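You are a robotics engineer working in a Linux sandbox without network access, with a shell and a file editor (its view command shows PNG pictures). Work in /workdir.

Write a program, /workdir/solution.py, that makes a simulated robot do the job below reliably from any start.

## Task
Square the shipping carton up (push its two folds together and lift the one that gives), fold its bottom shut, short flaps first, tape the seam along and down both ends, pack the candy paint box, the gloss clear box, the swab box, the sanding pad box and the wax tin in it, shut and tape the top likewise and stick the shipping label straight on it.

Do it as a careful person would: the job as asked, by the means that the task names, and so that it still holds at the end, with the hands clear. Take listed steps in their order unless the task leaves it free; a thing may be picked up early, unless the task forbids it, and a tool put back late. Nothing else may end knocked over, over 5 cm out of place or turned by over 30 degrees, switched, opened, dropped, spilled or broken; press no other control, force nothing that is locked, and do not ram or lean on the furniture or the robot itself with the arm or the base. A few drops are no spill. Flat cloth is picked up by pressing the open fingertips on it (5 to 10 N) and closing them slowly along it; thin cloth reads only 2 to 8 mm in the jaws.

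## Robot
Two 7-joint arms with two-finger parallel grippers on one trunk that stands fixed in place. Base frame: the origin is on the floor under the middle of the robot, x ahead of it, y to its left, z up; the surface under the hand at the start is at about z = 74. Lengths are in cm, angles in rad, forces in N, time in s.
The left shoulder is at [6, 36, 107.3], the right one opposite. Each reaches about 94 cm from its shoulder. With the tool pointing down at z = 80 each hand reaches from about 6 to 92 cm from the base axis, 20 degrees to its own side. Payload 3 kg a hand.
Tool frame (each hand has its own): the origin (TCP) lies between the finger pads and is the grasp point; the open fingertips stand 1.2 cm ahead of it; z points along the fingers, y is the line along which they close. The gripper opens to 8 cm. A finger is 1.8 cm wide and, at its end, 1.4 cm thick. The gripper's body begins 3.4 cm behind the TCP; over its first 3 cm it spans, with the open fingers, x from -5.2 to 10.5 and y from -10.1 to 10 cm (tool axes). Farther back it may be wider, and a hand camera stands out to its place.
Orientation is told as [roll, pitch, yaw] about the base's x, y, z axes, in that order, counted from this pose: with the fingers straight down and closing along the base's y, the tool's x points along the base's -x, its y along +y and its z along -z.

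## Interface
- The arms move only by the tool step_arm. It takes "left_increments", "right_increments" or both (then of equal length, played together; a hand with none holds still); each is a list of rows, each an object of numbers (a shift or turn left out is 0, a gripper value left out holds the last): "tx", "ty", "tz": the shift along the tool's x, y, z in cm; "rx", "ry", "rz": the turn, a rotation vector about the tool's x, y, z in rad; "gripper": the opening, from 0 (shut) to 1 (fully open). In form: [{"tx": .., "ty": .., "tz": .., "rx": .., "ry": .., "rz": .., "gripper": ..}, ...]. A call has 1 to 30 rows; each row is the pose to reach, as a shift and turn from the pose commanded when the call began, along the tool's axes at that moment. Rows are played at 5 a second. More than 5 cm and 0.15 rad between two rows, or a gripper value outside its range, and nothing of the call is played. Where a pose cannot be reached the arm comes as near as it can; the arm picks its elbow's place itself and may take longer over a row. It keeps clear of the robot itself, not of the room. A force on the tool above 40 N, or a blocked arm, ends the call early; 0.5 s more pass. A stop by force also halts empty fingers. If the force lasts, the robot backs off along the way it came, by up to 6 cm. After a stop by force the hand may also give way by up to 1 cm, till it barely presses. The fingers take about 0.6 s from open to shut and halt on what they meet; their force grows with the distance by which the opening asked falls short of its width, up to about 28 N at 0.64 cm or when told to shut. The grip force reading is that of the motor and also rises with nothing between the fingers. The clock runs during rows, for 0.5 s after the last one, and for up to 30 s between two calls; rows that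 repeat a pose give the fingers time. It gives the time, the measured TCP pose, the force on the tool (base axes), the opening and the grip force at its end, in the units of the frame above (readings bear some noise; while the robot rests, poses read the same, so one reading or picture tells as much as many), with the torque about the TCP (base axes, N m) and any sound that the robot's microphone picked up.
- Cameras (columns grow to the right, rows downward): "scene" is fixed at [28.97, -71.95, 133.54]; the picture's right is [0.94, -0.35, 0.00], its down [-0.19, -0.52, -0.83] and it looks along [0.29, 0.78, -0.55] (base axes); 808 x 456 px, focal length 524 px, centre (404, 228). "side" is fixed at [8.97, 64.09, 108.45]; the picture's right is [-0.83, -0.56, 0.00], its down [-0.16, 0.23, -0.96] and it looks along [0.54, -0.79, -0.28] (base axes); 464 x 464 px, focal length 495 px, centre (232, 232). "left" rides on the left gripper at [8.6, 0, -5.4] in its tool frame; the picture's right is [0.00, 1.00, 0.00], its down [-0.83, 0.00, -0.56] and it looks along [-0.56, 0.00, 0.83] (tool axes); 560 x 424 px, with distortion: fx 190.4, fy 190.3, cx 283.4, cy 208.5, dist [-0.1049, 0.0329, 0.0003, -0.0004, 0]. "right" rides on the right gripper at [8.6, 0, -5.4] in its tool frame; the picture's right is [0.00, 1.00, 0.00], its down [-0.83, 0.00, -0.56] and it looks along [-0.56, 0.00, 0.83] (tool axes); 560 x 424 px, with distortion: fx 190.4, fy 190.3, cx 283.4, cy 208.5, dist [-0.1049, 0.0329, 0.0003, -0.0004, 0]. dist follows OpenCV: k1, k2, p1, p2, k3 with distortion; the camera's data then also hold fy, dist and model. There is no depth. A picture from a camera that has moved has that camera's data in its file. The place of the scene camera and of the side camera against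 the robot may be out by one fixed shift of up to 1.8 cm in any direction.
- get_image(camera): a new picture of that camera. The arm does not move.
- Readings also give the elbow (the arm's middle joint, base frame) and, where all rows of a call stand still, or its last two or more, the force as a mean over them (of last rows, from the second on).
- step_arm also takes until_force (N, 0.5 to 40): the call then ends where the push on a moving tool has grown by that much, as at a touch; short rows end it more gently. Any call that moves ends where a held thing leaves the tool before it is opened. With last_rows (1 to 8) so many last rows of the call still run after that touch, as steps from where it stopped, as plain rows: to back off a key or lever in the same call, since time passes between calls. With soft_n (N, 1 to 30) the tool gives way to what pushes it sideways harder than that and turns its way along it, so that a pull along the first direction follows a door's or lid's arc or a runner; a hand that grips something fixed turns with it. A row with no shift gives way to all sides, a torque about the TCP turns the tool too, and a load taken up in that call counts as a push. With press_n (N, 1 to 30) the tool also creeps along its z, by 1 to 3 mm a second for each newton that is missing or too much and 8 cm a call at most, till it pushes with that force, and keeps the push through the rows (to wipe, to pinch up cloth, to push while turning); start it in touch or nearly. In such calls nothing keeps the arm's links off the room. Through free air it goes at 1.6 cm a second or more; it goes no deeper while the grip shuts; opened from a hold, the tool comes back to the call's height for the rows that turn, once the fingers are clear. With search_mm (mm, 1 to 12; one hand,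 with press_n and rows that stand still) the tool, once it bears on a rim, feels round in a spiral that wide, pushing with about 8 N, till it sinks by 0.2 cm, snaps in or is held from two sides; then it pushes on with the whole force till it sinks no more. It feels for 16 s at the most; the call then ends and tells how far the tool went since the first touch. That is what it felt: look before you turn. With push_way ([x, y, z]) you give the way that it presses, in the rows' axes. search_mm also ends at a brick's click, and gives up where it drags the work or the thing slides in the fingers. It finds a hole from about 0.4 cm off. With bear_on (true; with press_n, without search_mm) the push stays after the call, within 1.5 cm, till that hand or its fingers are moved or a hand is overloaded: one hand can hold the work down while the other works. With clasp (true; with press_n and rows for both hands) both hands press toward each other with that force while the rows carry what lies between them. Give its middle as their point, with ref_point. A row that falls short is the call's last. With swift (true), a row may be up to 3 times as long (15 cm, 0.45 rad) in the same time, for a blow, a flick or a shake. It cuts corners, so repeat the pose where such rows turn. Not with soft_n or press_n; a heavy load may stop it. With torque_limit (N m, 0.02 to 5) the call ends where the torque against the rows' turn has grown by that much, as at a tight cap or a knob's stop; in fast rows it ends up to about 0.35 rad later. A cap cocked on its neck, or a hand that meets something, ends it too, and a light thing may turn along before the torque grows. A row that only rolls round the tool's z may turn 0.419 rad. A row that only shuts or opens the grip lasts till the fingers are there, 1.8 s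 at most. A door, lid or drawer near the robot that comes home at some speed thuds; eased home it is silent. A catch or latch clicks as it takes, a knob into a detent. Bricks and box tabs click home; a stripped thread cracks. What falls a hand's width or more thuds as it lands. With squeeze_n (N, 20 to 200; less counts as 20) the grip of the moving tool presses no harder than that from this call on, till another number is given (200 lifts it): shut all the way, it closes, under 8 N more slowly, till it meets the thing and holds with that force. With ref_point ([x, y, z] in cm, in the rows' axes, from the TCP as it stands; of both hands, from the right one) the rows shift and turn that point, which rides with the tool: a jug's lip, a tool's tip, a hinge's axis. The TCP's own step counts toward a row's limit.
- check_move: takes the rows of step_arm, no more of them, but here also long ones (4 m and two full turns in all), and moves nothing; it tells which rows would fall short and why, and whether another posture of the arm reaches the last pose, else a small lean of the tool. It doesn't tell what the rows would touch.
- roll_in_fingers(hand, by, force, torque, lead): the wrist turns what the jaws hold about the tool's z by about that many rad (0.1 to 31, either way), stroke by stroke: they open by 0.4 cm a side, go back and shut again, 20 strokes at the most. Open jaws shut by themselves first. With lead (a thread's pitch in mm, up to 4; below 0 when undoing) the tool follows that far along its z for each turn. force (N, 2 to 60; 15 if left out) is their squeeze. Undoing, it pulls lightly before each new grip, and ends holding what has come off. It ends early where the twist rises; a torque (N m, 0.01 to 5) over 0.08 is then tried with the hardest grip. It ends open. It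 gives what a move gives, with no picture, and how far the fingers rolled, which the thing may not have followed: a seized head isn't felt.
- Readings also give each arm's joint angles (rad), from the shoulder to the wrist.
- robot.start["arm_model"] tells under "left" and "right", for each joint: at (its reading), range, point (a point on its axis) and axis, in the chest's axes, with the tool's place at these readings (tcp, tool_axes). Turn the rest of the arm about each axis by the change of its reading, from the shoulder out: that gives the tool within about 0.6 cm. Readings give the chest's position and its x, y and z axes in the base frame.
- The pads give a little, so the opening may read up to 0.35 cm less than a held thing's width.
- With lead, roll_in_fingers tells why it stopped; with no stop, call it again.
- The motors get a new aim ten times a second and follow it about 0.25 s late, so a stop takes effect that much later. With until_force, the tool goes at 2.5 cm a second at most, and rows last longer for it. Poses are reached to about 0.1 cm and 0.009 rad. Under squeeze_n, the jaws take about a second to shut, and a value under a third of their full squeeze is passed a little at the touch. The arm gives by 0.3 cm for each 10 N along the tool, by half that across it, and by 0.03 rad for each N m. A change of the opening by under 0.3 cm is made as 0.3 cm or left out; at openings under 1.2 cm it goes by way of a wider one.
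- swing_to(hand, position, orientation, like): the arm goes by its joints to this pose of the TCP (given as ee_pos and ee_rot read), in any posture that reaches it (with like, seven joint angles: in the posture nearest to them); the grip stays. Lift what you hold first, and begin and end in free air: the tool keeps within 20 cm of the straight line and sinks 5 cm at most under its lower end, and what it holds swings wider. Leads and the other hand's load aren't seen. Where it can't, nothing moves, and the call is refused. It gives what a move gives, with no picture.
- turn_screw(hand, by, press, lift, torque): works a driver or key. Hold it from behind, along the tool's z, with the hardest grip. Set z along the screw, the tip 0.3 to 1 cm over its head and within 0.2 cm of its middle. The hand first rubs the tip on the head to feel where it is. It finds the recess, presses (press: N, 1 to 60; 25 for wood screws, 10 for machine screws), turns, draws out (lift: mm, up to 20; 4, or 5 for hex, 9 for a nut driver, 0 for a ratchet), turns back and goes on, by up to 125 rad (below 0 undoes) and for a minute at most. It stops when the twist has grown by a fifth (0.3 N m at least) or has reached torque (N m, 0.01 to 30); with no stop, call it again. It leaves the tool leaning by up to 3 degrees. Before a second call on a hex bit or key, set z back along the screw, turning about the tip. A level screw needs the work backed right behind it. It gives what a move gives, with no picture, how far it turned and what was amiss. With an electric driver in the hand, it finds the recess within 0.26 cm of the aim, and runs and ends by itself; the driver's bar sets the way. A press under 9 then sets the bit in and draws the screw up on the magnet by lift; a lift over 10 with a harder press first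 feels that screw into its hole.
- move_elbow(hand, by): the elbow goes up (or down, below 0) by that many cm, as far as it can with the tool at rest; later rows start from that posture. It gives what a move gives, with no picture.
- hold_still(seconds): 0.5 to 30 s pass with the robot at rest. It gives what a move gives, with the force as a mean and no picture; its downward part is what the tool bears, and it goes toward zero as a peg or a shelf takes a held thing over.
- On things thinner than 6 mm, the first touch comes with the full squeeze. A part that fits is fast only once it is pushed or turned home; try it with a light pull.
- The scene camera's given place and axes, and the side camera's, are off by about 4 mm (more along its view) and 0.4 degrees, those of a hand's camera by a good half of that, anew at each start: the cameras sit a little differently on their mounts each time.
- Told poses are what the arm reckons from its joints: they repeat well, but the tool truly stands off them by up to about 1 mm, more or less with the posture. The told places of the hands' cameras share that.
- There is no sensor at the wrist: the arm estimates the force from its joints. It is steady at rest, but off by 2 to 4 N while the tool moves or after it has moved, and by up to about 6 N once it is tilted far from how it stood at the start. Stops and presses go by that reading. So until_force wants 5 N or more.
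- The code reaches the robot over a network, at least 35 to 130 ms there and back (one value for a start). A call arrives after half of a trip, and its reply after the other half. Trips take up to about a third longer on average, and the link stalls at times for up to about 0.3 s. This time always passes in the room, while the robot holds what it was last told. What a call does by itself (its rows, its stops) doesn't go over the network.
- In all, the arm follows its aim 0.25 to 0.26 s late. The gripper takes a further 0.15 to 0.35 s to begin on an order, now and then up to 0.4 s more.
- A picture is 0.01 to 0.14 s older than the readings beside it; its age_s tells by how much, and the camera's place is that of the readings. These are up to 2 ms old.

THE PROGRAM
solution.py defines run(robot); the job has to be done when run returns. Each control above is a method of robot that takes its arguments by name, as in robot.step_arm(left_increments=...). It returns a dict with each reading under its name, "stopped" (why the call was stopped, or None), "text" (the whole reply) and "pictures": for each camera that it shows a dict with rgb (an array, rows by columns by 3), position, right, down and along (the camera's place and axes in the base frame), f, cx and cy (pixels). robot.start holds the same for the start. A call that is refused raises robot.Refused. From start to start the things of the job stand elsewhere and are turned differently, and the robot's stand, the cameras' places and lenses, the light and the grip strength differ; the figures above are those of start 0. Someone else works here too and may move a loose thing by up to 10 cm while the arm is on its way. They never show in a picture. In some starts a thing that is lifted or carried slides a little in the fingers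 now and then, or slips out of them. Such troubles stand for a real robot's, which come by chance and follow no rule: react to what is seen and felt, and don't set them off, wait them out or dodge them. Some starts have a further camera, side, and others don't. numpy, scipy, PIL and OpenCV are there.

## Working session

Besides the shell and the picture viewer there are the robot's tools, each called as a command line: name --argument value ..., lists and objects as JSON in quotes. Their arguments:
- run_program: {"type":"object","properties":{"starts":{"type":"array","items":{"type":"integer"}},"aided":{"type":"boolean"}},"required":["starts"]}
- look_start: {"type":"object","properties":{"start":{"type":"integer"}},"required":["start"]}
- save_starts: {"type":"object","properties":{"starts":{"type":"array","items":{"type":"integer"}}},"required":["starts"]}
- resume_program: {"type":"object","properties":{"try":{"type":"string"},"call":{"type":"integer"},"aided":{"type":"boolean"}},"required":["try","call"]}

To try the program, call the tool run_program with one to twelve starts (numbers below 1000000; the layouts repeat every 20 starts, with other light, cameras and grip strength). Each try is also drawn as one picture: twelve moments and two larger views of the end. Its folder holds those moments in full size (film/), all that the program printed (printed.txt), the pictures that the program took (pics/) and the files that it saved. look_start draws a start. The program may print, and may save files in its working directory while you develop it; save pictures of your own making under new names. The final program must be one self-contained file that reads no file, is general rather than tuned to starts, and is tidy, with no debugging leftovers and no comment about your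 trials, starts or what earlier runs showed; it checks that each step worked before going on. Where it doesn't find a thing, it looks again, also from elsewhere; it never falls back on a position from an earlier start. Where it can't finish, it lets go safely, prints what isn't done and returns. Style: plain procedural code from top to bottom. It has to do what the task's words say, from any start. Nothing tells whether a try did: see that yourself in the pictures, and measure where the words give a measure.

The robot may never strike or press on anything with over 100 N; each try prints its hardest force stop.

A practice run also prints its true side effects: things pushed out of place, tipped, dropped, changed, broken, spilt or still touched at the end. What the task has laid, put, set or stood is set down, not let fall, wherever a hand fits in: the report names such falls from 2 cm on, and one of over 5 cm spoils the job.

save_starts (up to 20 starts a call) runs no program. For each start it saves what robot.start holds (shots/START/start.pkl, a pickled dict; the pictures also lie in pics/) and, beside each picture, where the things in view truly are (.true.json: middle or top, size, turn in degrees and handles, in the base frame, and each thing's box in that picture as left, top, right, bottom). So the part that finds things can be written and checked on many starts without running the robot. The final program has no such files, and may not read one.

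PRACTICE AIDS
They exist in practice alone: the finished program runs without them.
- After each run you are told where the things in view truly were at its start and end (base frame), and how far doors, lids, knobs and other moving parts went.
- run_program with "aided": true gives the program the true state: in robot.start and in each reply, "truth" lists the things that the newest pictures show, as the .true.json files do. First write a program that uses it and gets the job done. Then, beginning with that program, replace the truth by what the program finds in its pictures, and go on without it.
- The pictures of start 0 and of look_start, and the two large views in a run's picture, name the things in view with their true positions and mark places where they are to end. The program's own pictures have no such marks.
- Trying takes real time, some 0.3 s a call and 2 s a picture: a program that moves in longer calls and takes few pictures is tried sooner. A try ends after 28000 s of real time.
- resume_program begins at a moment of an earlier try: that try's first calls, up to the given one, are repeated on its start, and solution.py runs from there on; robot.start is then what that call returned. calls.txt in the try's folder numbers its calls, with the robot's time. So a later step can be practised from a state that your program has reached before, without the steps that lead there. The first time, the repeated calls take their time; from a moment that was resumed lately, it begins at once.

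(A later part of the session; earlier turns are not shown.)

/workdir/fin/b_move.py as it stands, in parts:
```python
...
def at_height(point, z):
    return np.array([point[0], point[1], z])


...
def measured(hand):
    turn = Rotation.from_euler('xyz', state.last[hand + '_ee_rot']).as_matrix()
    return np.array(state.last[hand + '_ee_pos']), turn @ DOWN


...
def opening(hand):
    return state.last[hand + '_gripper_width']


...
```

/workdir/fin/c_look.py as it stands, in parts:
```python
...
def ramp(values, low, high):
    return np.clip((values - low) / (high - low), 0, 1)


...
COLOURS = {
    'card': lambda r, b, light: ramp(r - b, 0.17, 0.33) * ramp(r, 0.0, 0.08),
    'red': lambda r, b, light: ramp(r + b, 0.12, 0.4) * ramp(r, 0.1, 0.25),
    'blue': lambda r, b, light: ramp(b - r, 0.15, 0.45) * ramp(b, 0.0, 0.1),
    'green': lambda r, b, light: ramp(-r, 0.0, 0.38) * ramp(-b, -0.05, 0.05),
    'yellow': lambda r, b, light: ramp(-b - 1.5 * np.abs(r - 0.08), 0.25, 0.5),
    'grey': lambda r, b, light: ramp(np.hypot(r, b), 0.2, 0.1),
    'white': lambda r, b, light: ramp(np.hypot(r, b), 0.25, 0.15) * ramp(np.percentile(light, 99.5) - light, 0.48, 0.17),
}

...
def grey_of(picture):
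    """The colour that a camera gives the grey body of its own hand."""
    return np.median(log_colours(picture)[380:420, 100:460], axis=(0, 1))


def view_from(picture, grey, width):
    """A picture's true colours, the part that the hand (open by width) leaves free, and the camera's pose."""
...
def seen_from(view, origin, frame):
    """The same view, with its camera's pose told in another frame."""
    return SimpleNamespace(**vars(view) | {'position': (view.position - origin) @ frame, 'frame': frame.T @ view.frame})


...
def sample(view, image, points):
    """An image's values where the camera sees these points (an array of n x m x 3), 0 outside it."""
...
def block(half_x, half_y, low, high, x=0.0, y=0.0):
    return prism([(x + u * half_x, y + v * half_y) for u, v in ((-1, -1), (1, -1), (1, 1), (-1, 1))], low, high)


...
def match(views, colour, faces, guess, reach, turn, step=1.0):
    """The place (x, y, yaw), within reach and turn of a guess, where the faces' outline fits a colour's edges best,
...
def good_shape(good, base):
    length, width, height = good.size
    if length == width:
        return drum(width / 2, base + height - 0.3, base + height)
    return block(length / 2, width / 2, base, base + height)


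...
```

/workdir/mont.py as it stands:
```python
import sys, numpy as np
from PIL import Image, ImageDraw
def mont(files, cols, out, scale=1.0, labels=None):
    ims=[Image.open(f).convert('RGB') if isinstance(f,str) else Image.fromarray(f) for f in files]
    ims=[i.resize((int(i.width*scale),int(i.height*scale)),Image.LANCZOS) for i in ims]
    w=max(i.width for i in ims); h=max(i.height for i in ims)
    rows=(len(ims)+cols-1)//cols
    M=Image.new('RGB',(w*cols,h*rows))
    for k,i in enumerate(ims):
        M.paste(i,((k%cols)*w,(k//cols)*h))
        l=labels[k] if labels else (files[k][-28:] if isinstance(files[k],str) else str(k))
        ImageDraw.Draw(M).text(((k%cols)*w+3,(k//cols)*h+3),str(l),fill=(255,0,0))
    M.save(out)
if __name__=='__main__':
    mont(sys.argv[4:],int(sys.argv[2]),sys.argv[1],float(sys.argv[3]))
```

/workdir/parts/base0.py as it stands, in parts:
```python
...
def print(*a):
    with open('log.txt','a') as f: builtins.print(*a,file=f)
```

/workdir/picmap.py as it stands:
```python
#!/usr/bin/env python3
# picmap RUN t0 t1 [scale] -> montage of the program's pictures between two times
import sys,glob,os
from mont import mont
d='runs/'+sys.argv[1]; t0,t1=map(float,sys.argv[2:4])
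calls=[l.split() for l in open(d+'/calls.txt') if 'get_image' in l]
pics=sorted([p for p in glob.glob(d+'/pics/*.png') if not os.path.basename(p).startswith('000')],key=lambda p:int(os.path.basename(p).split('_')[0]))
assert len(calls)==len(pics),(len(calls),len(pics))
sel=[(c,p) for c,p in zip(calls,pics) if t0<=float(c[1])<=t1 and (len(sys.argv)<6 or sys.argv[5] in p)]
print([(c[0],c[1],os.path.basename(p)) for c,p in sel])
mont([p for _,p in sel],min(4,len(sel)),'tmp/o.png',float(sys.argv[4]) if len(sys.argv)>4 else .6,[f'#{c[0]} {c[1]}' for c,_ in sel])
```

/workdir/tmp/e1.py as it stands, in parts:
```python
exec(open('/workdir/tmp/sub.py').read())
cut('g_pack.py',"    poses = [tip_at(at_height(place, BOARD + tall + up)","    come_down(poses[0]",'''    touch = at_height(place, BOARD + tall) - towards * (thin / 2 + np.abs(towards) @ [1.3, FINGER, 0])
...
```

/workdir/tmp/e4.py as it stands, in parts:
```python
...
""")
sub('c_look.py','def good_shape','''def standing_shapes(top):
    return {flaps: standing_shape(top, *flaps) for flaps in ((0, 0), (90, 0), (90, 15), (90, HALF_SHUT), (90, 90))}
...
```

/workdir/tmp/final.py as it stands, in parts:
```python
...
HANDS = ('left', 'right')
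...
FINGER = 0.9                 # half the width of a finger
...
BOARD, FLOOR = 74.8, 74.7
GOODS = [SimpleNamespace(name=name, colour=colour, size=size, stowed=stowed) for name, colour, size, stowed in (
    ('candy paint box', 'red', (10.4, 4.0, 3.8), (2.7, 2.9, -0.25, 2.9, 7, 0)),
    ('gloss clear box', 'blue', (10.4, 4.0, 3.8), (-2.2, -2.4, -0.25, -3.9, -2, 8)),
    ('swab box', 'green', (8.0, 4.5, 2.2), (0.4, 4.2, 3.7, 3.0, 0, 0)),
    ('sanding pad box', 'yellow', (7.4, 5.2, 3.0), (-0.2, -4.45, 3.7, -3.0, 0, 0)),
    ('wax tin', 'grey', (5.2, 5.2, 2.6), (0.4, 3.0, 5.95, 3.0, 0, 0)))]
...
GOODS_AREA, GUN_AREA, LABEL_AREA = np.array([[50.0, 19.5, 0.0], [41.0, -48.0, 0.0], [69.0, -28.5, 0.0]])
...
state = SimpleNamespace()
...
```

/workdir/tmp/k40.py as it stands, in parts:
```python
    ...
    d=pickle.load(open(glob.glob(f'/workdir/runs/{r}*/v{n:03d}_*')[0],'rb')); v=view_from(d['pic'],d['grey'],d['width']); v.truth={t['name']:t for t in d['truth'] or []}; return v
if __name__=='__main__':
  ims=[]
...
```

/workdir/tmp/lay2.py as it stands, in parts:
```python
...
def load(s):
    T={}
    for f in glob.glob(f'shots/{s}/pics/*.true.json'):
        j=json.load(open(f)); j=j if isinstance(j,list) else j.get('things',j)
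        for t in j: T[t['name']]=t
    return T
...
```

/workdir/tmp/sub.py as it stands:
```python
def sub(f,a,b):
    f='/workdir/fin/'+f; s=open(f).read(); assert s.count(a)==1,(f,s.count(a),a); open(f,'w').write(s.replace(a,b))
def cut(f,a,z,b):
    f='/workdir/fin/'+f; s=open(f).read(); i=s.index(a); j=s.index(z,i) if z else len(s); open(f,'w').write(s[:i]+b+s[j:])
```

```bash
cd /workdir && for d in runs/09[18]_* runs/088_* runs/102_* runs/08[0-7]_*; do [ -f $d/log.txt ] && grep -q "paint box near" $d/log.txt && echo ${d#runs/} $(for n in "paint box" "clear box" "swab box" "pad box" "wax tin"; do grep "$n near" $d/log.txt | tail -1 | grep -o "err [^ ]*" | cut -c5-; done) "|" $(grep "label near" $d/log.txt | tail -1 | grep -o "err [^ ]*" | cut -c5-); done; ls shots | head -50 | tr '\n' ' '; cat tmp/ld.py
```

```text
091_start23 [0.1,0.1,0.5] [-0.0,-0.1,0.1] [-0.0,-0.0,0.0] [0.3,-0.0,0.5] [0.1,0.3,0.0] | [0.4,0.5,1.0]
091_start29 [0.1,-0.1,0.3] [-0.1,0.1,-0.1] [0.2,-0.1,-0.0] [-0.0,0.0,-0.0] [0.0,-0.2,0.0] | [0.1,0.1,-0.1]
091_start31 [-0.3,0.1,0.4] [0.2,0.2,0.0] [-0.1,0.1,0.2] [0.1,0.1,-0.5] [0.1,0.2,0.0] | [-0.6,0.1,0.7]
091_start32 [-0.2,-0.0,-0.1] [0.2,0.1,-0.4] [-0.1,-0.1,-0.0] [0.0,0.2,-0.4] [-0.2,-0.1,0.0] | [-0.4,0.2,0.8]
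091_start34 [-0.0,0.1,0.2] [0.1,0.1,-0.3] [0.1,0.1,0.0] [0.1,-0.0,-0.2] [0.1,0.0,0.0] | [-0.5,-0.0,0.3]
098_start30 [0.5,-0.3,-0.4] [-0.3,0.1,-0.4] [0.4,-0.3,-0.4] [-0.0,0.1,-0.1] [0.1,-0.3,0.0] | [-0.7,-0.5,-0.5]
098_start35 [-0.2,-0.1,0.4] [0.3,-0.0,-0.1] [-0.1,-0.1,0.0] [0.2,-0.0,-0.4] [-0.0,0.1,0.0] | [-0.0,0.0,0.3]
098_start36 [-0.4,0.1,0.3] [0.4,0.0,0.0] [-0.4,0.1,0.0] [0.5,-0.0,0.0] [0.1,0.6,0.0] | [0.0,-0.1,0.0]
098_start37 [-0.3,-0.4,-0.3] [0.4,0.3,-0.3] [-0.3,-0.4,-0.4] [0.4,0.2,-0.4] [-0.3,0.2,0.0] | [0.3,-0.1,0.5]
098_start38 [0.1,-0.2,-0.3] [-0.1,0.2,0.0] [0.1,-0.2,-0.4] [-0.0,0.2,-0.4] [-0.2,-0.1,0.0] | [-0.1,-0.1,0.3]
098_start39 [0.1,0.0,0.0] [-0.0,-0.1,0.0] [0.1,0.0,0.0] [0.1,-0.1,0.0] [0.2,0.0,0.0] | [0.3,-0.2,0.0]
088_start20 [-0.2,-0.2,-0.3] [0.0,0.1,-0.3] [-0.1,-0.2,-0.4] [0.2,0.0,-0.4] [-0.1,0.2,0.0] | [-0.6,-0.2,0.3]
088_start21 [0.1,-0.1,-0.6] [-0.3,0.0,-0.6] [0.1,-0.1,-0.6] [0.0,0.1,-0.6] [-0.1,0.1,0.0] | [0.2,-0.4,0.4]
088_start22 [-0.2,0.2,-0.2] [0.1,-0.5,0.4] [-0.2,0.1,-0.3] [0.1,-0.4,-0.5] [0.2,0.1,0.0] | [-0.4,-0.3,0.3]
088_start25 [0.4,0.2,0.6] [-0.4,-0.3,0.6] [0.3,0.2,0.8] [-0.1,-0.2,0.8] [0.3,-0.1,0.0] | [0.1,0.0,-0.1]
088_start26 [0.1,-0.1,0.2] [-0.2,0.1,-0.4] [0.0,-0.1,0.3] [-0.0,0.1,-0.2] [-0.0,-0.0,0.0] | [-0.4,-0.2,-0.0]
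088_start27 [-0.1,0.1,0.2] [0.1,0.0,0.2] [-0.1,0.1,0.5] [0.2,-0.0,0.2] [0.1,0.2,0.0] | [0.1,-0.0,-0.4]
088_start28 [0.1,-0.1,-0.4] [-0.1,0.4,-0.7] [0.1,-0.1,-0.2] [-0.1,0.3,-0.6] [-0.1,-0.1,0.0] | [0.2,0.1,-0.2]
102_start42 [-0.6,0.1,-0.2] [0.4,0.0,-0.2] |
102_start45 [-0.0,-0.1,0.0] [-0.1,0.3,0.0] |
084_start11 [-0.0,-0.2,0.0] [-0.1,0.3,-0.3] [0.0,-0.1,-0.2] [-0.1,0.3,-0.5] [-0.2,0.1,0.0] | [-0.2,-0.1,0.4]
084_start13 [-0.2,-0.2,0.0] [0.2,0.3,-0.3] [-0.0,-0.2,0.0] [0.1,0.2,-0.4] [-0.1,0.0,0.0] | [-0.4,-0.2,-0.3]
084_start19 [0.2,0.2,0.3] [-0.3,-0.0,0.3] [0.2,0.2,0.4] [-0.1,-0.1,0.4] [0.3,-0.1,0.0] | [-0.2,-0.3,0.0]
085_start13 [-0.2,-0.1,0.0] [0.2,0.3,-0.3] [-0.0,-0.2,0.0] [0.1,0.2,0.0] [-0.1,0.1,0.0] | [-0.4,-0.2,-0.3]
085_start24 [0.1,0.3,-0.1] [0.0,-0.2,-0.1] [0.1,0.3,-0.0] [0.1,-0.2,-0.3] [0.4,0.1,0.0] | [0.1,-0.2,0.5]
085_start33 [-0.2,-0.1,0.0] [0.1,-0.0,0.0] [-0.2,-0.1,0.0] [0.2,-0.0,0.0] [0.0,0.2,0.0] | [-0.2,-0.0,0.3]
086_start13 [-0.2,-0.2,0.0] [0.2,0.3,-0.3] [-0.0,-0.2,0.0] [0.1,0.2,0.0] [-0.1,0.0,0.0] | [-0.4,-0.2,-0.3]
086_start24 [0.1,0.3,-0.1] [0.0,-0.2,-0.1] [0.1,0.2,-0.0] [0.0,-0.2,0.1] [0.4,0.2,0.0] | [0.1,-0.2,0.5]
0 1 10 11 12 13 14 15 16 17 18 19 2 20 21 22 23 24 25 26 27 28 29 3 30 31 32 33 34 35 36 37 38 39 4 5 6 7 8 9 # load fin parts as a module for offline use
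import glob,sys,types,pickle,numpy as np
sys.path.insert(0,'/workdir'); sys.path.insert(0,'/workdir/tmp')
src=''.join(open(f).read() for f in sorted(glob.glob('/workdir/fin/[a-y]_*.py')))
exec(compile(src,'fin','exec'))
import kin
np.set_printoptions(precision=2,suppress=True,linewidth=200)
def dls(h,p,R,q,it=8):
    m=kin.M[h]; lo,hi=m['rng'].T; q=np.array(q,float)
    for k in range(it):
        a,B,P,A=kin.fk(h,q); e=np.r_[(p-a)/100,Rotation.from_matrix(R@B.T).as_rotvec()]
        if k and np.linalg.norm(e)<1e-4: break
        J=np.vstack([np.cross(A,a-P).T/100,A.T]); d=J.T@np.linalg.inv(J@J.T+1e-6*np.eye(6))@e
        q=np.clip(q+d*min(1,.3/np.abs(d).max()),lo,hi)
    return q,np.linalg.norm(e)
def LOG(*a): print(*a)
```

```bash
cd /workdir && cat > tmp/k50.py <<'EOF'
exec(open('/workdir/tmp/ld.py').read())
from mont import mont
ims=[];lab=[]
for s in (30,25,36,37,23,31,39,38):
    S=pickle.load(open(f'/workdir/shots/{s}/start.pkl','rb')); state.last=S
    p=S['pictures']['left']; tcp,R=measured('left')
    print(s,(np.array(p['position'])-tcp)@R,np.array(p['along'])@R,p['f'],p['cx'],p['cy'],opening('left'))
    ims.append(np.ascontiguousarray(p['rgb'][235:375,140:430])); lab.append(s)
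mont(ims,2,'/workdir/tmp/o.png',2.2,lab)
EOF
python3 tmp/k50.py
```

```text
30 [ 8.5  -0.06 -5.47] [-0.56  0.    0.83] 190.4 283.4 208.5 7.99
25 [ 8.54 -0.06 -5.5 ] [-0.56  0.    0.83] 190.4 283.4 208.5 8.0
36 [ 8.56  0.   -5.44] [-0.56  0.    0.83] 190.4 283.4 208.5 8.01
37 [ 8.53 -0.05 -5.46] [-0.56 -0.    0.83] 190.4 283.4 208.5 8.0
23 [ 8.5  -0.   -5.47] [-0.56 -0.    0.83] 190.4 283.4 208.5 8.01
31 [ 8.63  0.03 -5.46] [-0.56  0.    0.83] 190.4 283.4 208.5 8.01
39 [ 8.58 -0.08 -5.42] [-0.56  0.    0.83] 190.4 283.4 208.5 8.01
38 [ 8.53  0.06 -5.47] [-0.56  0.    0.83] 190.4 283.4 208.5 8.0
```

View /workdir/tmp/o.png

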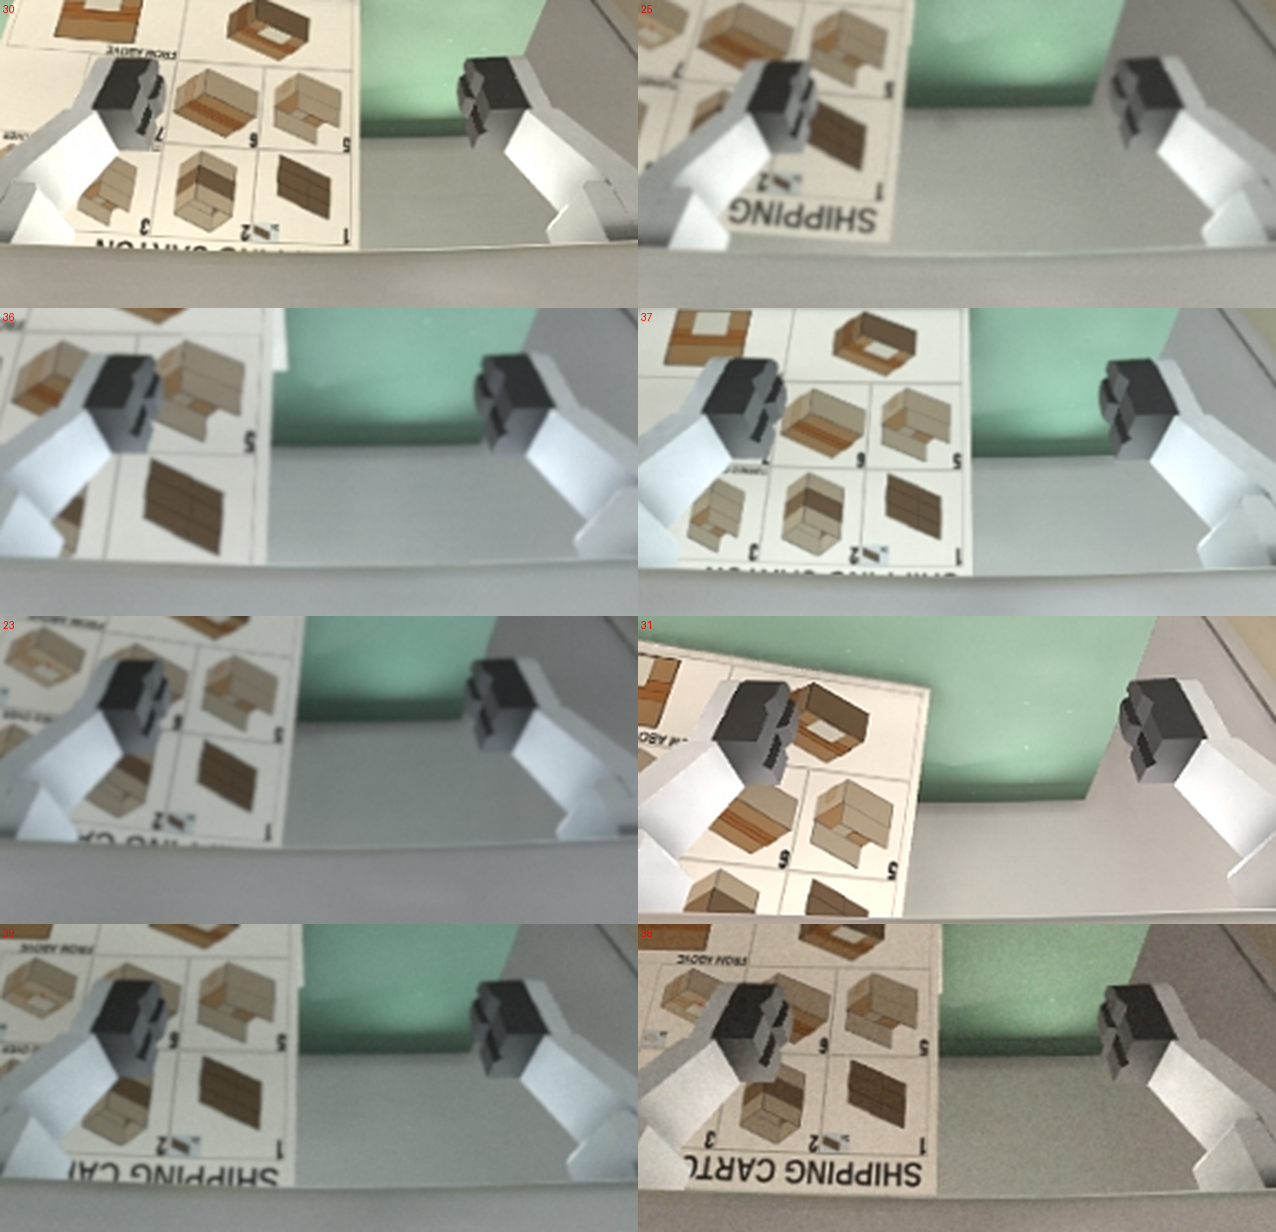

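```bash
cd /workdir && cat > tmp/k51.py <<'EOF'
exec(open('/workdir/tmp/ld.py').read())
from mont import mont
ims=[];lab=[]
for s,h in ((30,'left'),(31,'left'),(31,'right'),(38,'right'),(23,'right'),(5,'right')):
    S=pickle.load(open(f'/workdir/shots/{s}/start.pkl','rb')); state.last=S
    p=S['pictures'][h]; tcp,R=measured(h)
    v=seen_from(view_from(p,grey_of(p),8),tcp+R[:,0]*FINGER,R@np.column_stack([Y,Z,X]))
    zz,yy=np.mgrid[2.5:-2.5:-.02,-7:7:.02]
    P=np.stack([yy,zz,0*yy],-1)
    im=sample(v,p['rgb'],P).copy(); L=sample(v,v.colours[2],P)
    for y in range(-7,7): im[::6,int((y+7)/.02)]=(255,0,0)
    for z in range(-2,3): im[int((2.5-z)/.02),::6]=(255,0,0)
    ims.append(im); lab.append(f'{s}{h}'); print(s,h,np.percentile(L[75:175,560:620],[10,30,50,80]))
mont(ims,2,'/workdir/tmp/o.png',1,lab)
EOF
python3 tmp/k51.py
```

```text
30 left [-0.9  -0.17 -0.09  0.1 ]
31 left [-1.14 -1.11 -1.07 -0.57]
31 right [-1.24 -1.2  -1.04 -0.42]
38 right [-1.26 -1.23 -0.83 -0.32]
23 right [-1.17 -0.23 -0.03  0.09]
5 right [-1.2  -0.58 -0.    0.16]
```

View /workdir/tmp/o.png

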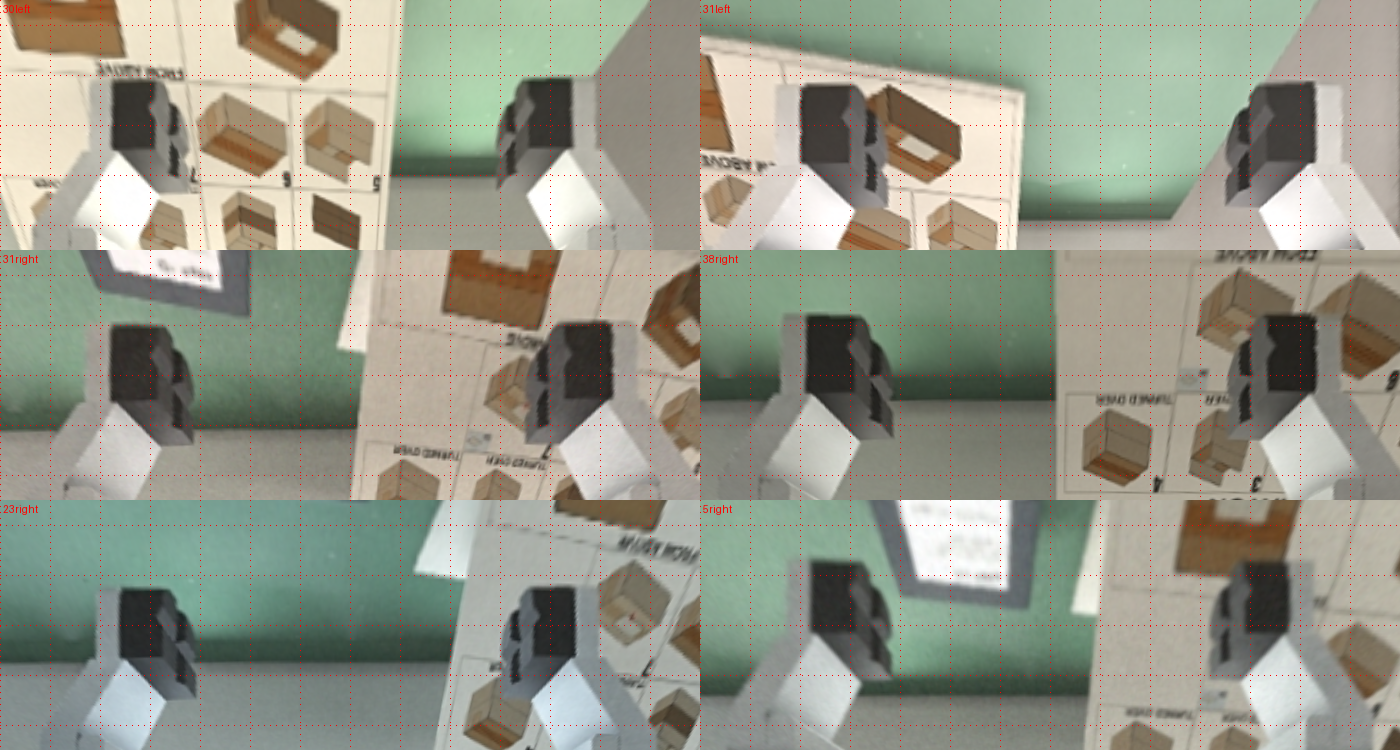

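```bash
cd /workdir && python3 - <<'EOF'
exec(open('/workdir/tmp/sub.py').read())
sub('c_look.py',"""    'grey': lambda r, b, light: ramp(np.hypot(r, b), 0.2, 0.1),
""","""    'grey': lambda r, b, light: ramp(np.hypot(r, b), 0.2, 0.1),
    'black': lambda r, b, light: ramp(-light, 0.1, 1.2),
""")
EOF
cat > tmp/k52.py <<'EOF'
exec(open('/workdir/tmp/ld.py').read())
def LOG_MATCH(*a): pass
PAD=block(.46,.73,0,0)[:1]
def cam_off(p,tcp,R,width,gap=0.42,ahead=0.25):
    F=R@np.column_stack([Y,Z,X])
    v=seen_from(view_from(p,grey_of(p),8),tcp+R@[FINGER,0,ahead],F); v.free=np.ones_like(v.free)
    half=width/2+gap
    fits=[match([v],'black',PAD,(side*half,0,0),1.0,0,0.1) for side in (-1,1)]
    pads=np.array([f[0] for f in fits])
    sc=2*half/np.linalg.norm(pads[1]-pads[0])
    return R.T@F@((v.position-pads.mean(0))*sc-v.position),[f[1] for f in fits],pads
if __name__=='__main__':
    O={}
    for s in range(40):
        S=pickle.load(open(f'/workdir/shots/{s}/start.pkl','rb')); state.last=S
        for h in HANDS:
            o,q,pads=cam_off(S['pictures'][h],*measured(h),opening(h)); O[s,h]=np.r_[o,q,pads[1,1]-pads[0,1]]
    A=np.array(list(O.values())); print('mean',A.mean(0),'sd',A.std(0),'min',A.min(0),'max',A.max(0))
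    pickle.dump(O,open('/workdir/tmp/off.pkl','wb'))
    names={'packcandy':0,'packgloss':1,'packswabb':2,'packsandi':3,'packwaxti':4}
    E0=[];E1=[]
    for d in sorted(glob.glob('/workdir/runs/09[18]_*')+glob.glob('/workdir/runs/088_*')):
        s=int(d.split('start')[1]); out=[]
        import re
        for l in open(d+'/log.txt'):
            m=re.match(r' v(\d+) .*(box|tin) near',l)
            if not m: continue
            f=glob.glob(f'{d}/v{int(m.group(1)):03d}_*')[0]; D=pickle.load(open(f,'rb'))
            g=[g for g in GOODS if g.name.split()[0][:4] in f][0]
            t=[t for t in D['truth'] if t['name']==g.name]
            if not t: continue
            t=np.r_[t[0]['centre'][:2],t[0]['yaw']]; R=D['tool'][1]
            v=view_from(D['pic'],D['grey'],D['width'])
            e=[]
            for off in (np.zeros(3),O[s,'left'][:3]):
                v.position=np.array(D['pic']['position'])+R@off
                p,q=match([v],g.colour,good_shape(g,BOARD),t,1.5,5*(g.size[0]>g.size[1]),.5); e.append((at_height(p-t,0)@R)[:2])
            E0.append(np.r_[GOODS.index(g),e[0]]);E1.append(np.r_[GOODS.index(g),e[1]])
    for E in (np.array(E0),np.array(E1)):
        for k in range(5): a=E[E[:,0]==k,1:]; print(k,len(a),'mean',a.mean(0),'sd',a.std(0),'max',np.abs(a).max(0))
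EOF
time python3 tmp/k52.py
```

```text
mean [-0.01  0.02  0.02  0.66  0.68  0.02] sd [0.27 0.16 0.27 0.04 0.04 0.04] min [-0.49 -0.33 -0.51  0.56  0.58 -0.15] max [0.6  0.39 0.56 0.76 0.77 0.1 ]
0 25 mean [ 0.02 -0.04] sd [0.21 0.15] max [0.51 0.38]
1 22 mean [0.02 0.01] sd [0.28 0.26] max [0.68 0.81]
2 18 mean [-0.01 -0.06] sd [0.21 0.16] max [0.44 0.44]
3 19 mean [ 0.11 -0.01] sd [0.16 0.16] max [0.53 0.41]
4 20 mean [0.05 0.05] sd [0.19 0.18] max [0.58 0.45]
0 25 mean [ 0.03 -0.  ] sd [0.07 0.05] max [0.19 0.09]
1 22 mean [-0.01  0.06] sd [0.22 0.21] max [0.94 0.84]
2 18 mean [ 0.01 -0.01] sd [0.06 0.05] max [0.12 0.09]
3 19 mean [0.12 0.03] sd [0.09 0.11] max [0.25 0.23]
4 20 mean [0.07 0.08] sd [0.11 0.08] max [0.29 0.28]
real	0m9.695s
user	0m9.115s
sys	0m0.293s
```

```bash
cd /workdir && cat > tmp/lp.py <<'EOF'
# load a saved picture of a run as a view
exec(open('/workdir/tmp/ld.py').read())
import json
from PIL import Image
def LOG_MATCH(*a): pass
def pic(run,name):
    f=f'/workdir/runs/{run}/pics/{name}'; J=json.load(open(f+'.json')); J['rgb']=np.array(Image.open(f+'.png').convert('RGB')); return J
EOF
cat runs/100_start45/pics/362_left.json; ls runs/100_start45/pics | head -8
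```

```text
{"position": [39.99, 19.54, 105.49], "right": [-0.0032, 1.0, -0.001], "down": [0.8278, 0.0032, 0.561], "along": [0.561, 0.0009, -0.8278], "f": 190.4, "cx": 283.4, "cy": 208.5, "fy": 190.3, "dist": [-0.1049, 0.0329, 0.0003, -0.0004, 0], "model": "radial", "age_s": 0.034}000_left.json
000_left.png
000_right.json
000_right.png
000_scene.json
000_scene.png
000_side.json
000_side.png
```

```bash
cd /workdir && cat > tmp/k53.py <<'EOF'
exec(open('/workdir/tmp/lp.py').read())
from mont import mont
run='100_start45'; grey=grey_of(pic(run,'000_left')); ims=[]
for n in ('351_left','362_left','395_left','407_left'):
    p=pic(run,n); v=view_from(p,grey,6.2); print(n)
    for g in GOODS:
        pl,q=match([v],g.colour,good_shape(g,BOARD),GOODS_AREA,24,90); print('  ',g.name,pl,round(float(q),2))
    ims.append(np.ascontiguousarray(p['rgb'][30:300,180:400]))
mont(ims,4,'/workdir/tmp/o.png',1.6,list('abcd'))
EOF
python3 tmp/k53.py
```

```text
351_left
   candy paint box [42.62 24.94  0.  ] 0.79
   gloss clear box [58.56 25.    0.96] 0.63
   swab box [43.78 18.38 -5.85] 0.71
   sanding pad box [52.31 15.06  0.79] 0.67
   wax tin [ 62.47  15.12 -17.9 ] 0.6
362_left
   candy paint box [42.62 24.94  0.  ] 0.79
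   gloss clear box [58.59 25.    0.96] 0.61
   swab box [43.81 18.41 -5.85] 0.71
   sanding pad box [52.38 15.09  1.19] 0.55
   wax tin [ 62.5   15.12 -24.79] 0.6
395_left
   candy paint box [48.78 24.62  1.61] 0.53
   gloss clear box [62.28 25.16  0.64] 0.35
   swab box [43.81 18.41 -5.46] 0.69
   sanding pad box [52.34 15.09  0.79] 0.62
   wax tin [ 62.5   15.12 -24.79] 0.6
407_left
   candy paint box [48.84 24.59  1.29] 0.52
   gloss clear box [62.28 25.19  0.64] 0.36
   swab box [43.84 18.38 -5.46] 0.69
   sanding pad box [52.34 15.09  0.79] 0.64
   wax tin [62.53 15.12 -2.07] 0.61
```

View /workdir/tmp/o.png

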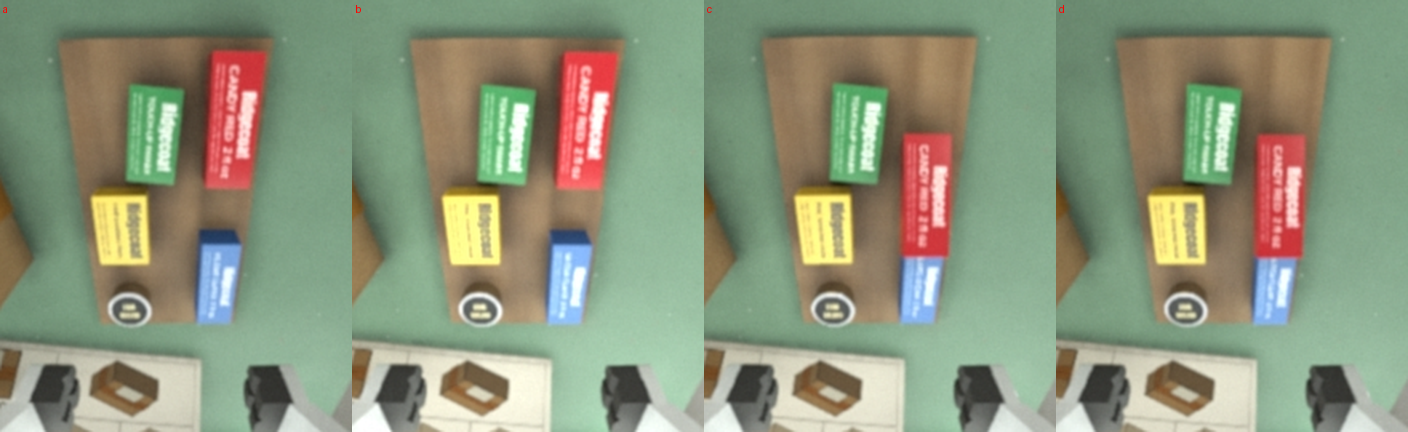

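```bash
cd /workdir && grep -c . runs/100_start41/calls.txt; ./picmap.py 100_start41 1020 1200 0.5 left | cut -c1-100
```

```text
759
[('453', '1022.6', '500_left.png'), ('457', '1027.5', '504_left.png'), ('462', '1036.0', '509_left.p
```

View /workdir/tmp/o.png

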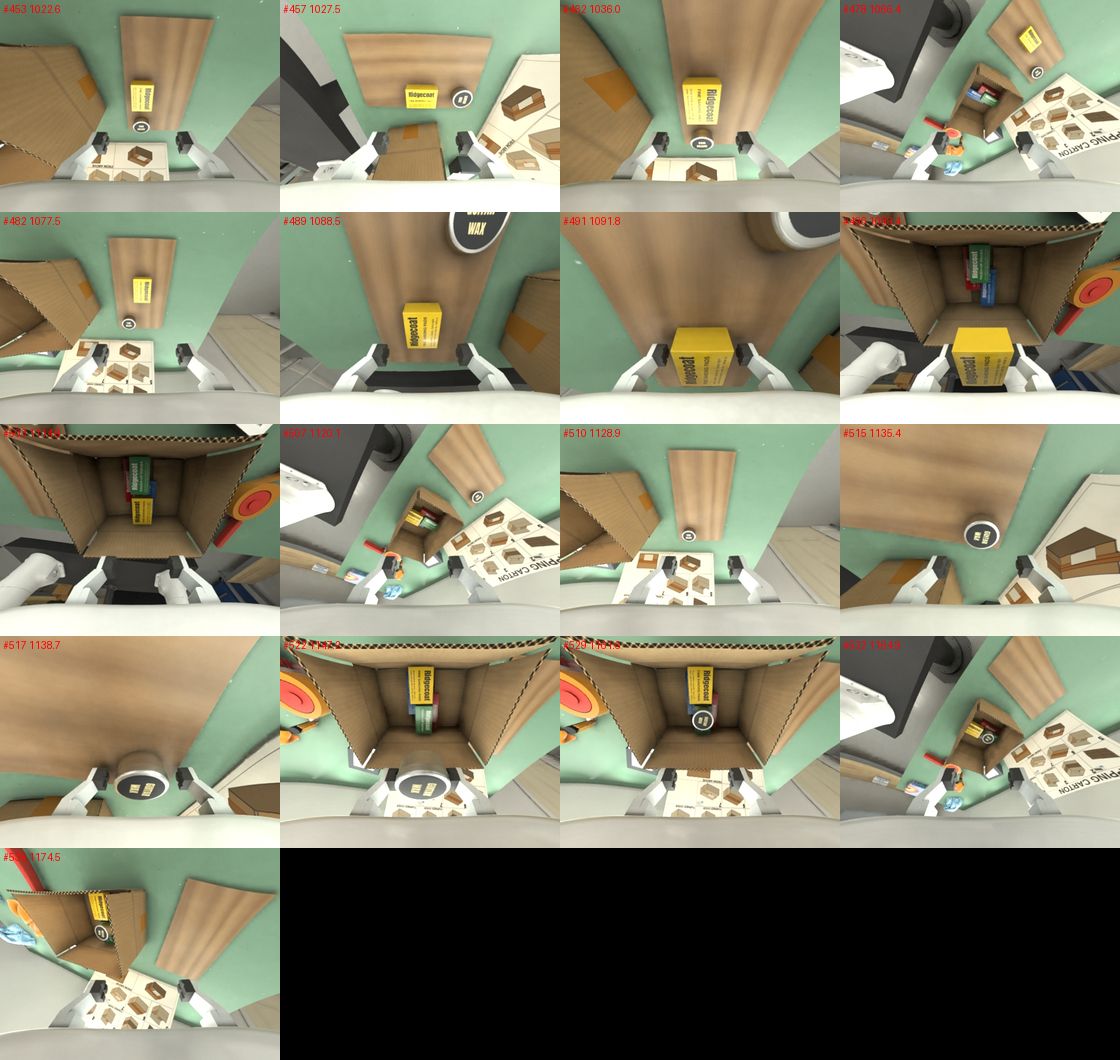

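```bash
cd /workdir && ./picmap.py 100_start41 965 1022 0.5 left; cat > tmp/k54.py <<'EOF'
exec(open('/workdir/tmp/lp.py').read())
import sys
run='100_start41'; grey=grey_of(pic(run,'000_left')); print(np.exp(grey))
g=GOODS[3]; t=np.array([52.4,14.7,-1])
for n in sys.argv[1:]:
    p=pic(run,n); v=view_from(p,grey,6.2)
    pl,q=match([v],g.colour,good_shape(g,BOARD),GOODS_AREA,24,90); print(n,pl,round(float(q),2))
    P=np.array([[[52.4+3.2,14.7,77.8],[52.4-3,14.7-2.1,77.8],[52.4-3.7,14.7,76],[52.4-5,14.7,74.8],[52.4,14.7+4.5,74.8]]])
    print(sample(v,p['rgb'],P)[0].tolist(),[sample(v,c,P)[0] for c in v.colours[:2]])
EOF
```

```text
[('422', '966.6', '468_left.png'), ('427', '975.6', '473_left.png'), ('434', '991.9', '481_left.png'), ('437', '995.3', '484_left.png'), ('440', '1004.5', '487_left.png'), ('442', '1007.3', '489_left.png'), ('444', '1009.5', '491_left.png'), ('446', '1011.8', '493_left.png'), ('451', '1018.4', '498_left.png')]
```

```bash
cd /workdir && python3 tmp/k54.py 487_left 489_left 491_left 493_left 498_left; sed -n 1,60p tmp/k44.py
```

```text
[202.53 199.78 185.66]
487_left [52.5  14.78  0.79] 0.37
[[255, 255, 157], [255, 252, 135], [154, 120, 42], [146, 118, 87], [169, 140, 107]] [array([-0.01, -0.  ,  0.23,  0.19,  0.17], dtype=float32), array([-0.4 , -0.53, -0.91, -0.22, -0.19], dtype=float32)]
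489_left [52.5  14.75  1.98] 0.36
[[253, 253, 158], [255, 252, 123], [155, 120, 46], [149, 122, 89], [168, 138, 105]] [array([-0.01, -0.  ,  0.23,  0.19,  0.18], dtype=float32), array([-0.39, -0.62, -0.84, -0.23, -0.2 ], dtype=float32)]
491_left [51.5  13.72 92.25] 0.28
[[255, 255, 174], [255, 254, 100], [165, 128, 53], [169, 137, 101], [185, 152, 113]] [array([-0.01, -0.01,  0.23,  0.19,  0.18], dtype=float32), array([-0.31, -0.82, -0.78, -0.22, -0.21], dtype=float32)]
493_left [52.56 14.56 -3.56] 0.39
[[255, 255, 147], [252, 237, 118], [146, 115, 47], [133, 108, 80], [152, 126, 95]] [array([-0.01,  0.04,  0.23,  0.19,  0.17], dtype=float32), array([-0.46, -0.6 , -0.81, -0.22, -0.19], dtype=float32)]
498_left [52.5  14.72  0.4 ] 0.45
[[255, 255, 151], [253, 237, 118], [144, 112, 38], [134, 108, 80], [155, 128, 97]] [array([-0.01,  0.05,  0.23,  0.19,  0.17], dtype=float32), array([-0.43, -0.6 , -0.94, -0.22, -0.2 ], dtype=float32)]
exec(open('/workdir/tmp/ld.py').read())
import re
def LOG_MATCH(*a): pass
def LOG(*a): pass
def VF(f):
    d=pickle.load(open(f,'rb')); v=view_from(d['pic'],d['grey'],d['width']); v.truth={t['name']:t for t in d['truth'] or []}; v.tool=d['tool']; return v
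W={'a':lambda r,b,light: ramp(np.hypot(r,b),0.25,0.15)*ramp(light-np.percentile(light,99.5),-0.6,-0.25),
   'b':lambda r,b,light: ramp(np.hypot(r,b),0.25,0.15)*ramp(light-np.percentile(light,99.5),-0.45,-0.15),
   'c':lambda r,b,light: ramp(np.hypot(r,b),0.25,0.15)*ramp(light-np.percentile(light,99.5),-0.8,-0.3)}
COLOURS.update(W)
R=lambda v:str(np.round(v,1).tolist()).replace(' ','')
for d in sorted(glob.glob('/workdir/runs/08[5-8]*')+glob.glob('/workdir/runs/091*')):
    L=open(d+'/log.txt').read()
    m=re.findall(r' v(\d+) the label label (\S+)',L)
    if not m: continue
    n=int(m[0][0]); p=np.array(eval(m[0][1])); n2=int(re.findall(r' v(\d+) the label near',L)[-1])
    G=lambda k:VF(glob.glob(d+f'/v{k:03d}_*')[0])
    last=sorted(glob.glob(d+'/v*pkl'))[-2:]; pc=np.array(eval(re.findall(r' the carton \(90, 90\) (\S+)',L)[-1]))
    out=[]
    for w in W:
        sh=label_shape(LABEL_HEIGHT)
        a=match([G(n)],w,sh,LABEL_AREA,13,45); b=match([G(n+1)],w,sh,p,12,30); c=match([G(n2+1)],w,sh,p,2,15)
        e=match([VF(f) for f in last],w,label_shape(TOP_UPRIGHT),pc+Z*90,10,30)
        tcp,tool=G(n2+1).tool; k=[f for f in sorted(glob.glob(d+'/v*pkl'))][-3]; vl=VF(k)
        bad='!' if not(near(a[0],p,.6,2) and near(b[0],p,1,3)) else ''
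        out.append(f'{a[1]:.2f} {b[1]:.2f} gone {c[1]:.2f} end {e[1]:.2f}{bad}'.replace('0.','.'))
    print(d[-11:],' | '.join(out))
```

```bash
cd /workdir && cat > tmp/k55.py <<'EOF'
exec(open('/workdir/tmp/lp.py').read())
import re
O=pickle.load(open('/workdir/tmp/off.pkl','rb'))
COLOURS['yellow2']=lambda r,b,l: ramp(-b-1.5*np.abs(r),0.1,0.4)
COLOURS['yellow3']=lambda r,b,l: ramp(-b-1.5*np.abs(r-0.03),0.15,0.4)
res={}
seen=set()
for d in sorted(glob.glob('/workdir/runs/0[789]*'))[::-1]:
    s=int(d.split('start')[1])
    try: L=open(d+'/log.txt').read()
    except: continue
    if s in seen or 'wax tin good' not in L: continue
    seen.add(s)
    for g in GOODS:
        m=re.search(r' v(\d+) .*'+g.name[-8:]+' good',L)
        if not m: continue
        f=glob.glob(f'{d}/v{int(m.group(1)):03d}_*')[0]; D=pickle.load(open(f,'rb'))
        t=[t for t in D['truth'] if t['name']==g.name]
        if not t: continue
        t=np.r_[t[0]['centre'][:2],t[0]['yaw']]
        for gain in (1,1.35):
            p=dict(D['pic']); p['rgb']=np.clip(p['rgb']*gain,0,255).astype(np.uint8)
            v=view_from(p,D['grey']+np.log(gain),D['width']); v.position=v.position+D['tool'][1]@O[s,'left'][:3]
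            for c in [g.colour]+(['yellow2','yellow3'] if g.colour=='yellow' else []):
                pl,q=match([v],c,good_shape(g,BOARD),GOODS_AREA,24,90*(g.size[0]>g.size[1]))
                res.setdefault((c,gain),[]).append((q,np.hypot(*(pl-t)[:2]),s))
for k,a in res.items():
    a=np.array(a); o=np.argsort(a[:,0])[:4]; print(k,len(a),'q med %.2f'%np.median(a[:,0]),'low',[(round(x[0],2),int(x[2])) for x in a[o].tolist()],'err med %.2f max %.2f'%(np.median(a[:,1]),a[:,1].max()))
run='100_start41'; grey=grey_of(pic(run,'000_left'))
for n in '487_left 489_left 491_left 493_left 498_left'.split():
    v=view_from(pic(run,n),grey,6.2); print([ (lambda x:(np.round(x[0],1).tolist(),round(float(x[1]),2)))(match([v],c,good_shape(GOODS[3],BOARD),GOODS_AREA,24,90)) for c in ('yellow2','yellow3')])
EOF
time python3 tmp/k55.py
```

```text
('red', 1) 40 q med 0.79 low [(0.75, 26), (0.76, 6), (0.76, 21), (0.77, 25)] err med 0.12 max 0.26
('red', 1.35) 40 q med 0.78 low [(0.74, 26), (0.75, 6), (0.76, 21), (0.76, 25)] err med 0.12 max 0.25
('blue', 1) 40 q med 0.65 low [(0.59, 21), (0.59, 25), (0.59, 5), (0.61, 30)] err med 0.10 max 0.29
('blue', 1.35) 40 q med 0.60 low [(0.34, 5), (0.34, 21), (0.35, 15), (0.4, 30)] err med 0.11 max 0.29
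('green', 1) 40 q med 0.70 low [(0.63, 36), (0.63, 37), (0.63, 23), (0.63, 3)] err med 0.09 max 0.23
('green', 1.35) 40 q med 0.70 low [(0.27, 27), (0.28, 37), (0.59, 36), (0.59, 31)] err med 0.10 max 2.38
('yellow', 1) 40 q med 0.68 low [(0.45, 30), (0.46, 31), (0.52, 0), (0.55, 21)] err med 0.12 max 0.28
('yellow2', 1) 40 q med 0.68 low [(0.61, 21), (0.64, 25), (0.64, 5), (0.66, 2)] err med 0.12 max 0.28
('yellow3', 1) 40 q med 0.70 low [(0.66, 21), (0.67, 30), (0.67, 31), (0.67, 2)] err med 0.14 max 0.31
('yellow', 1.35) 40 q med 0.45 low [(0.12, 0), (0.12, 30), (0.27, 21), (0.27, 5)] err med 0.14 max 16.01
('yellow2', 1.35) 40 q med 0.64 low [(0.3, 21), (0.34, 5), (0.41, 30), (0.43, 31)] err med 0.14 max 0.31
('yellow3', 1.35) 40 q med 0.63 low [(0.32, 21), (0.33, 30), (0.36, 5), (0.36, 0)] err med 0.12 max 0.28
('grey', 1) 40 q med 0.61 low [(0.49, 23), (0.51, 27), (0.54, 10), (0.55, 6)] err med 0.17 max 0.37
('grey', 1.35) 40 q med 0.62 low [(0.49, 23), (0.51, 27), (0.54, 10), (0.56, 6)] err med 0.17 max 0.37
[([52.5, 14.7, -0.8], 0.67), ([52.5, 14.7, -0.4], 0.64)]
[([52.5, 14.6, -0.4], 0.61), ([52.5, 14.7, 0.0], 0.58)]
[([52.5, 14.6, -0.4], 0.57), ([52.5, 14.6, 0.4], 0.53)]
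[([52.5, 14.6, -1.6], 0.61), ([52.6, 14.6, -2.8], 0.59)]
[([52.5, 14.7, -1.6], 0.69), ([52.5, 14.7, -0.8], 0.67)]
real	9m0.851s
user	8m47.982s
sys	0m31.982s
```

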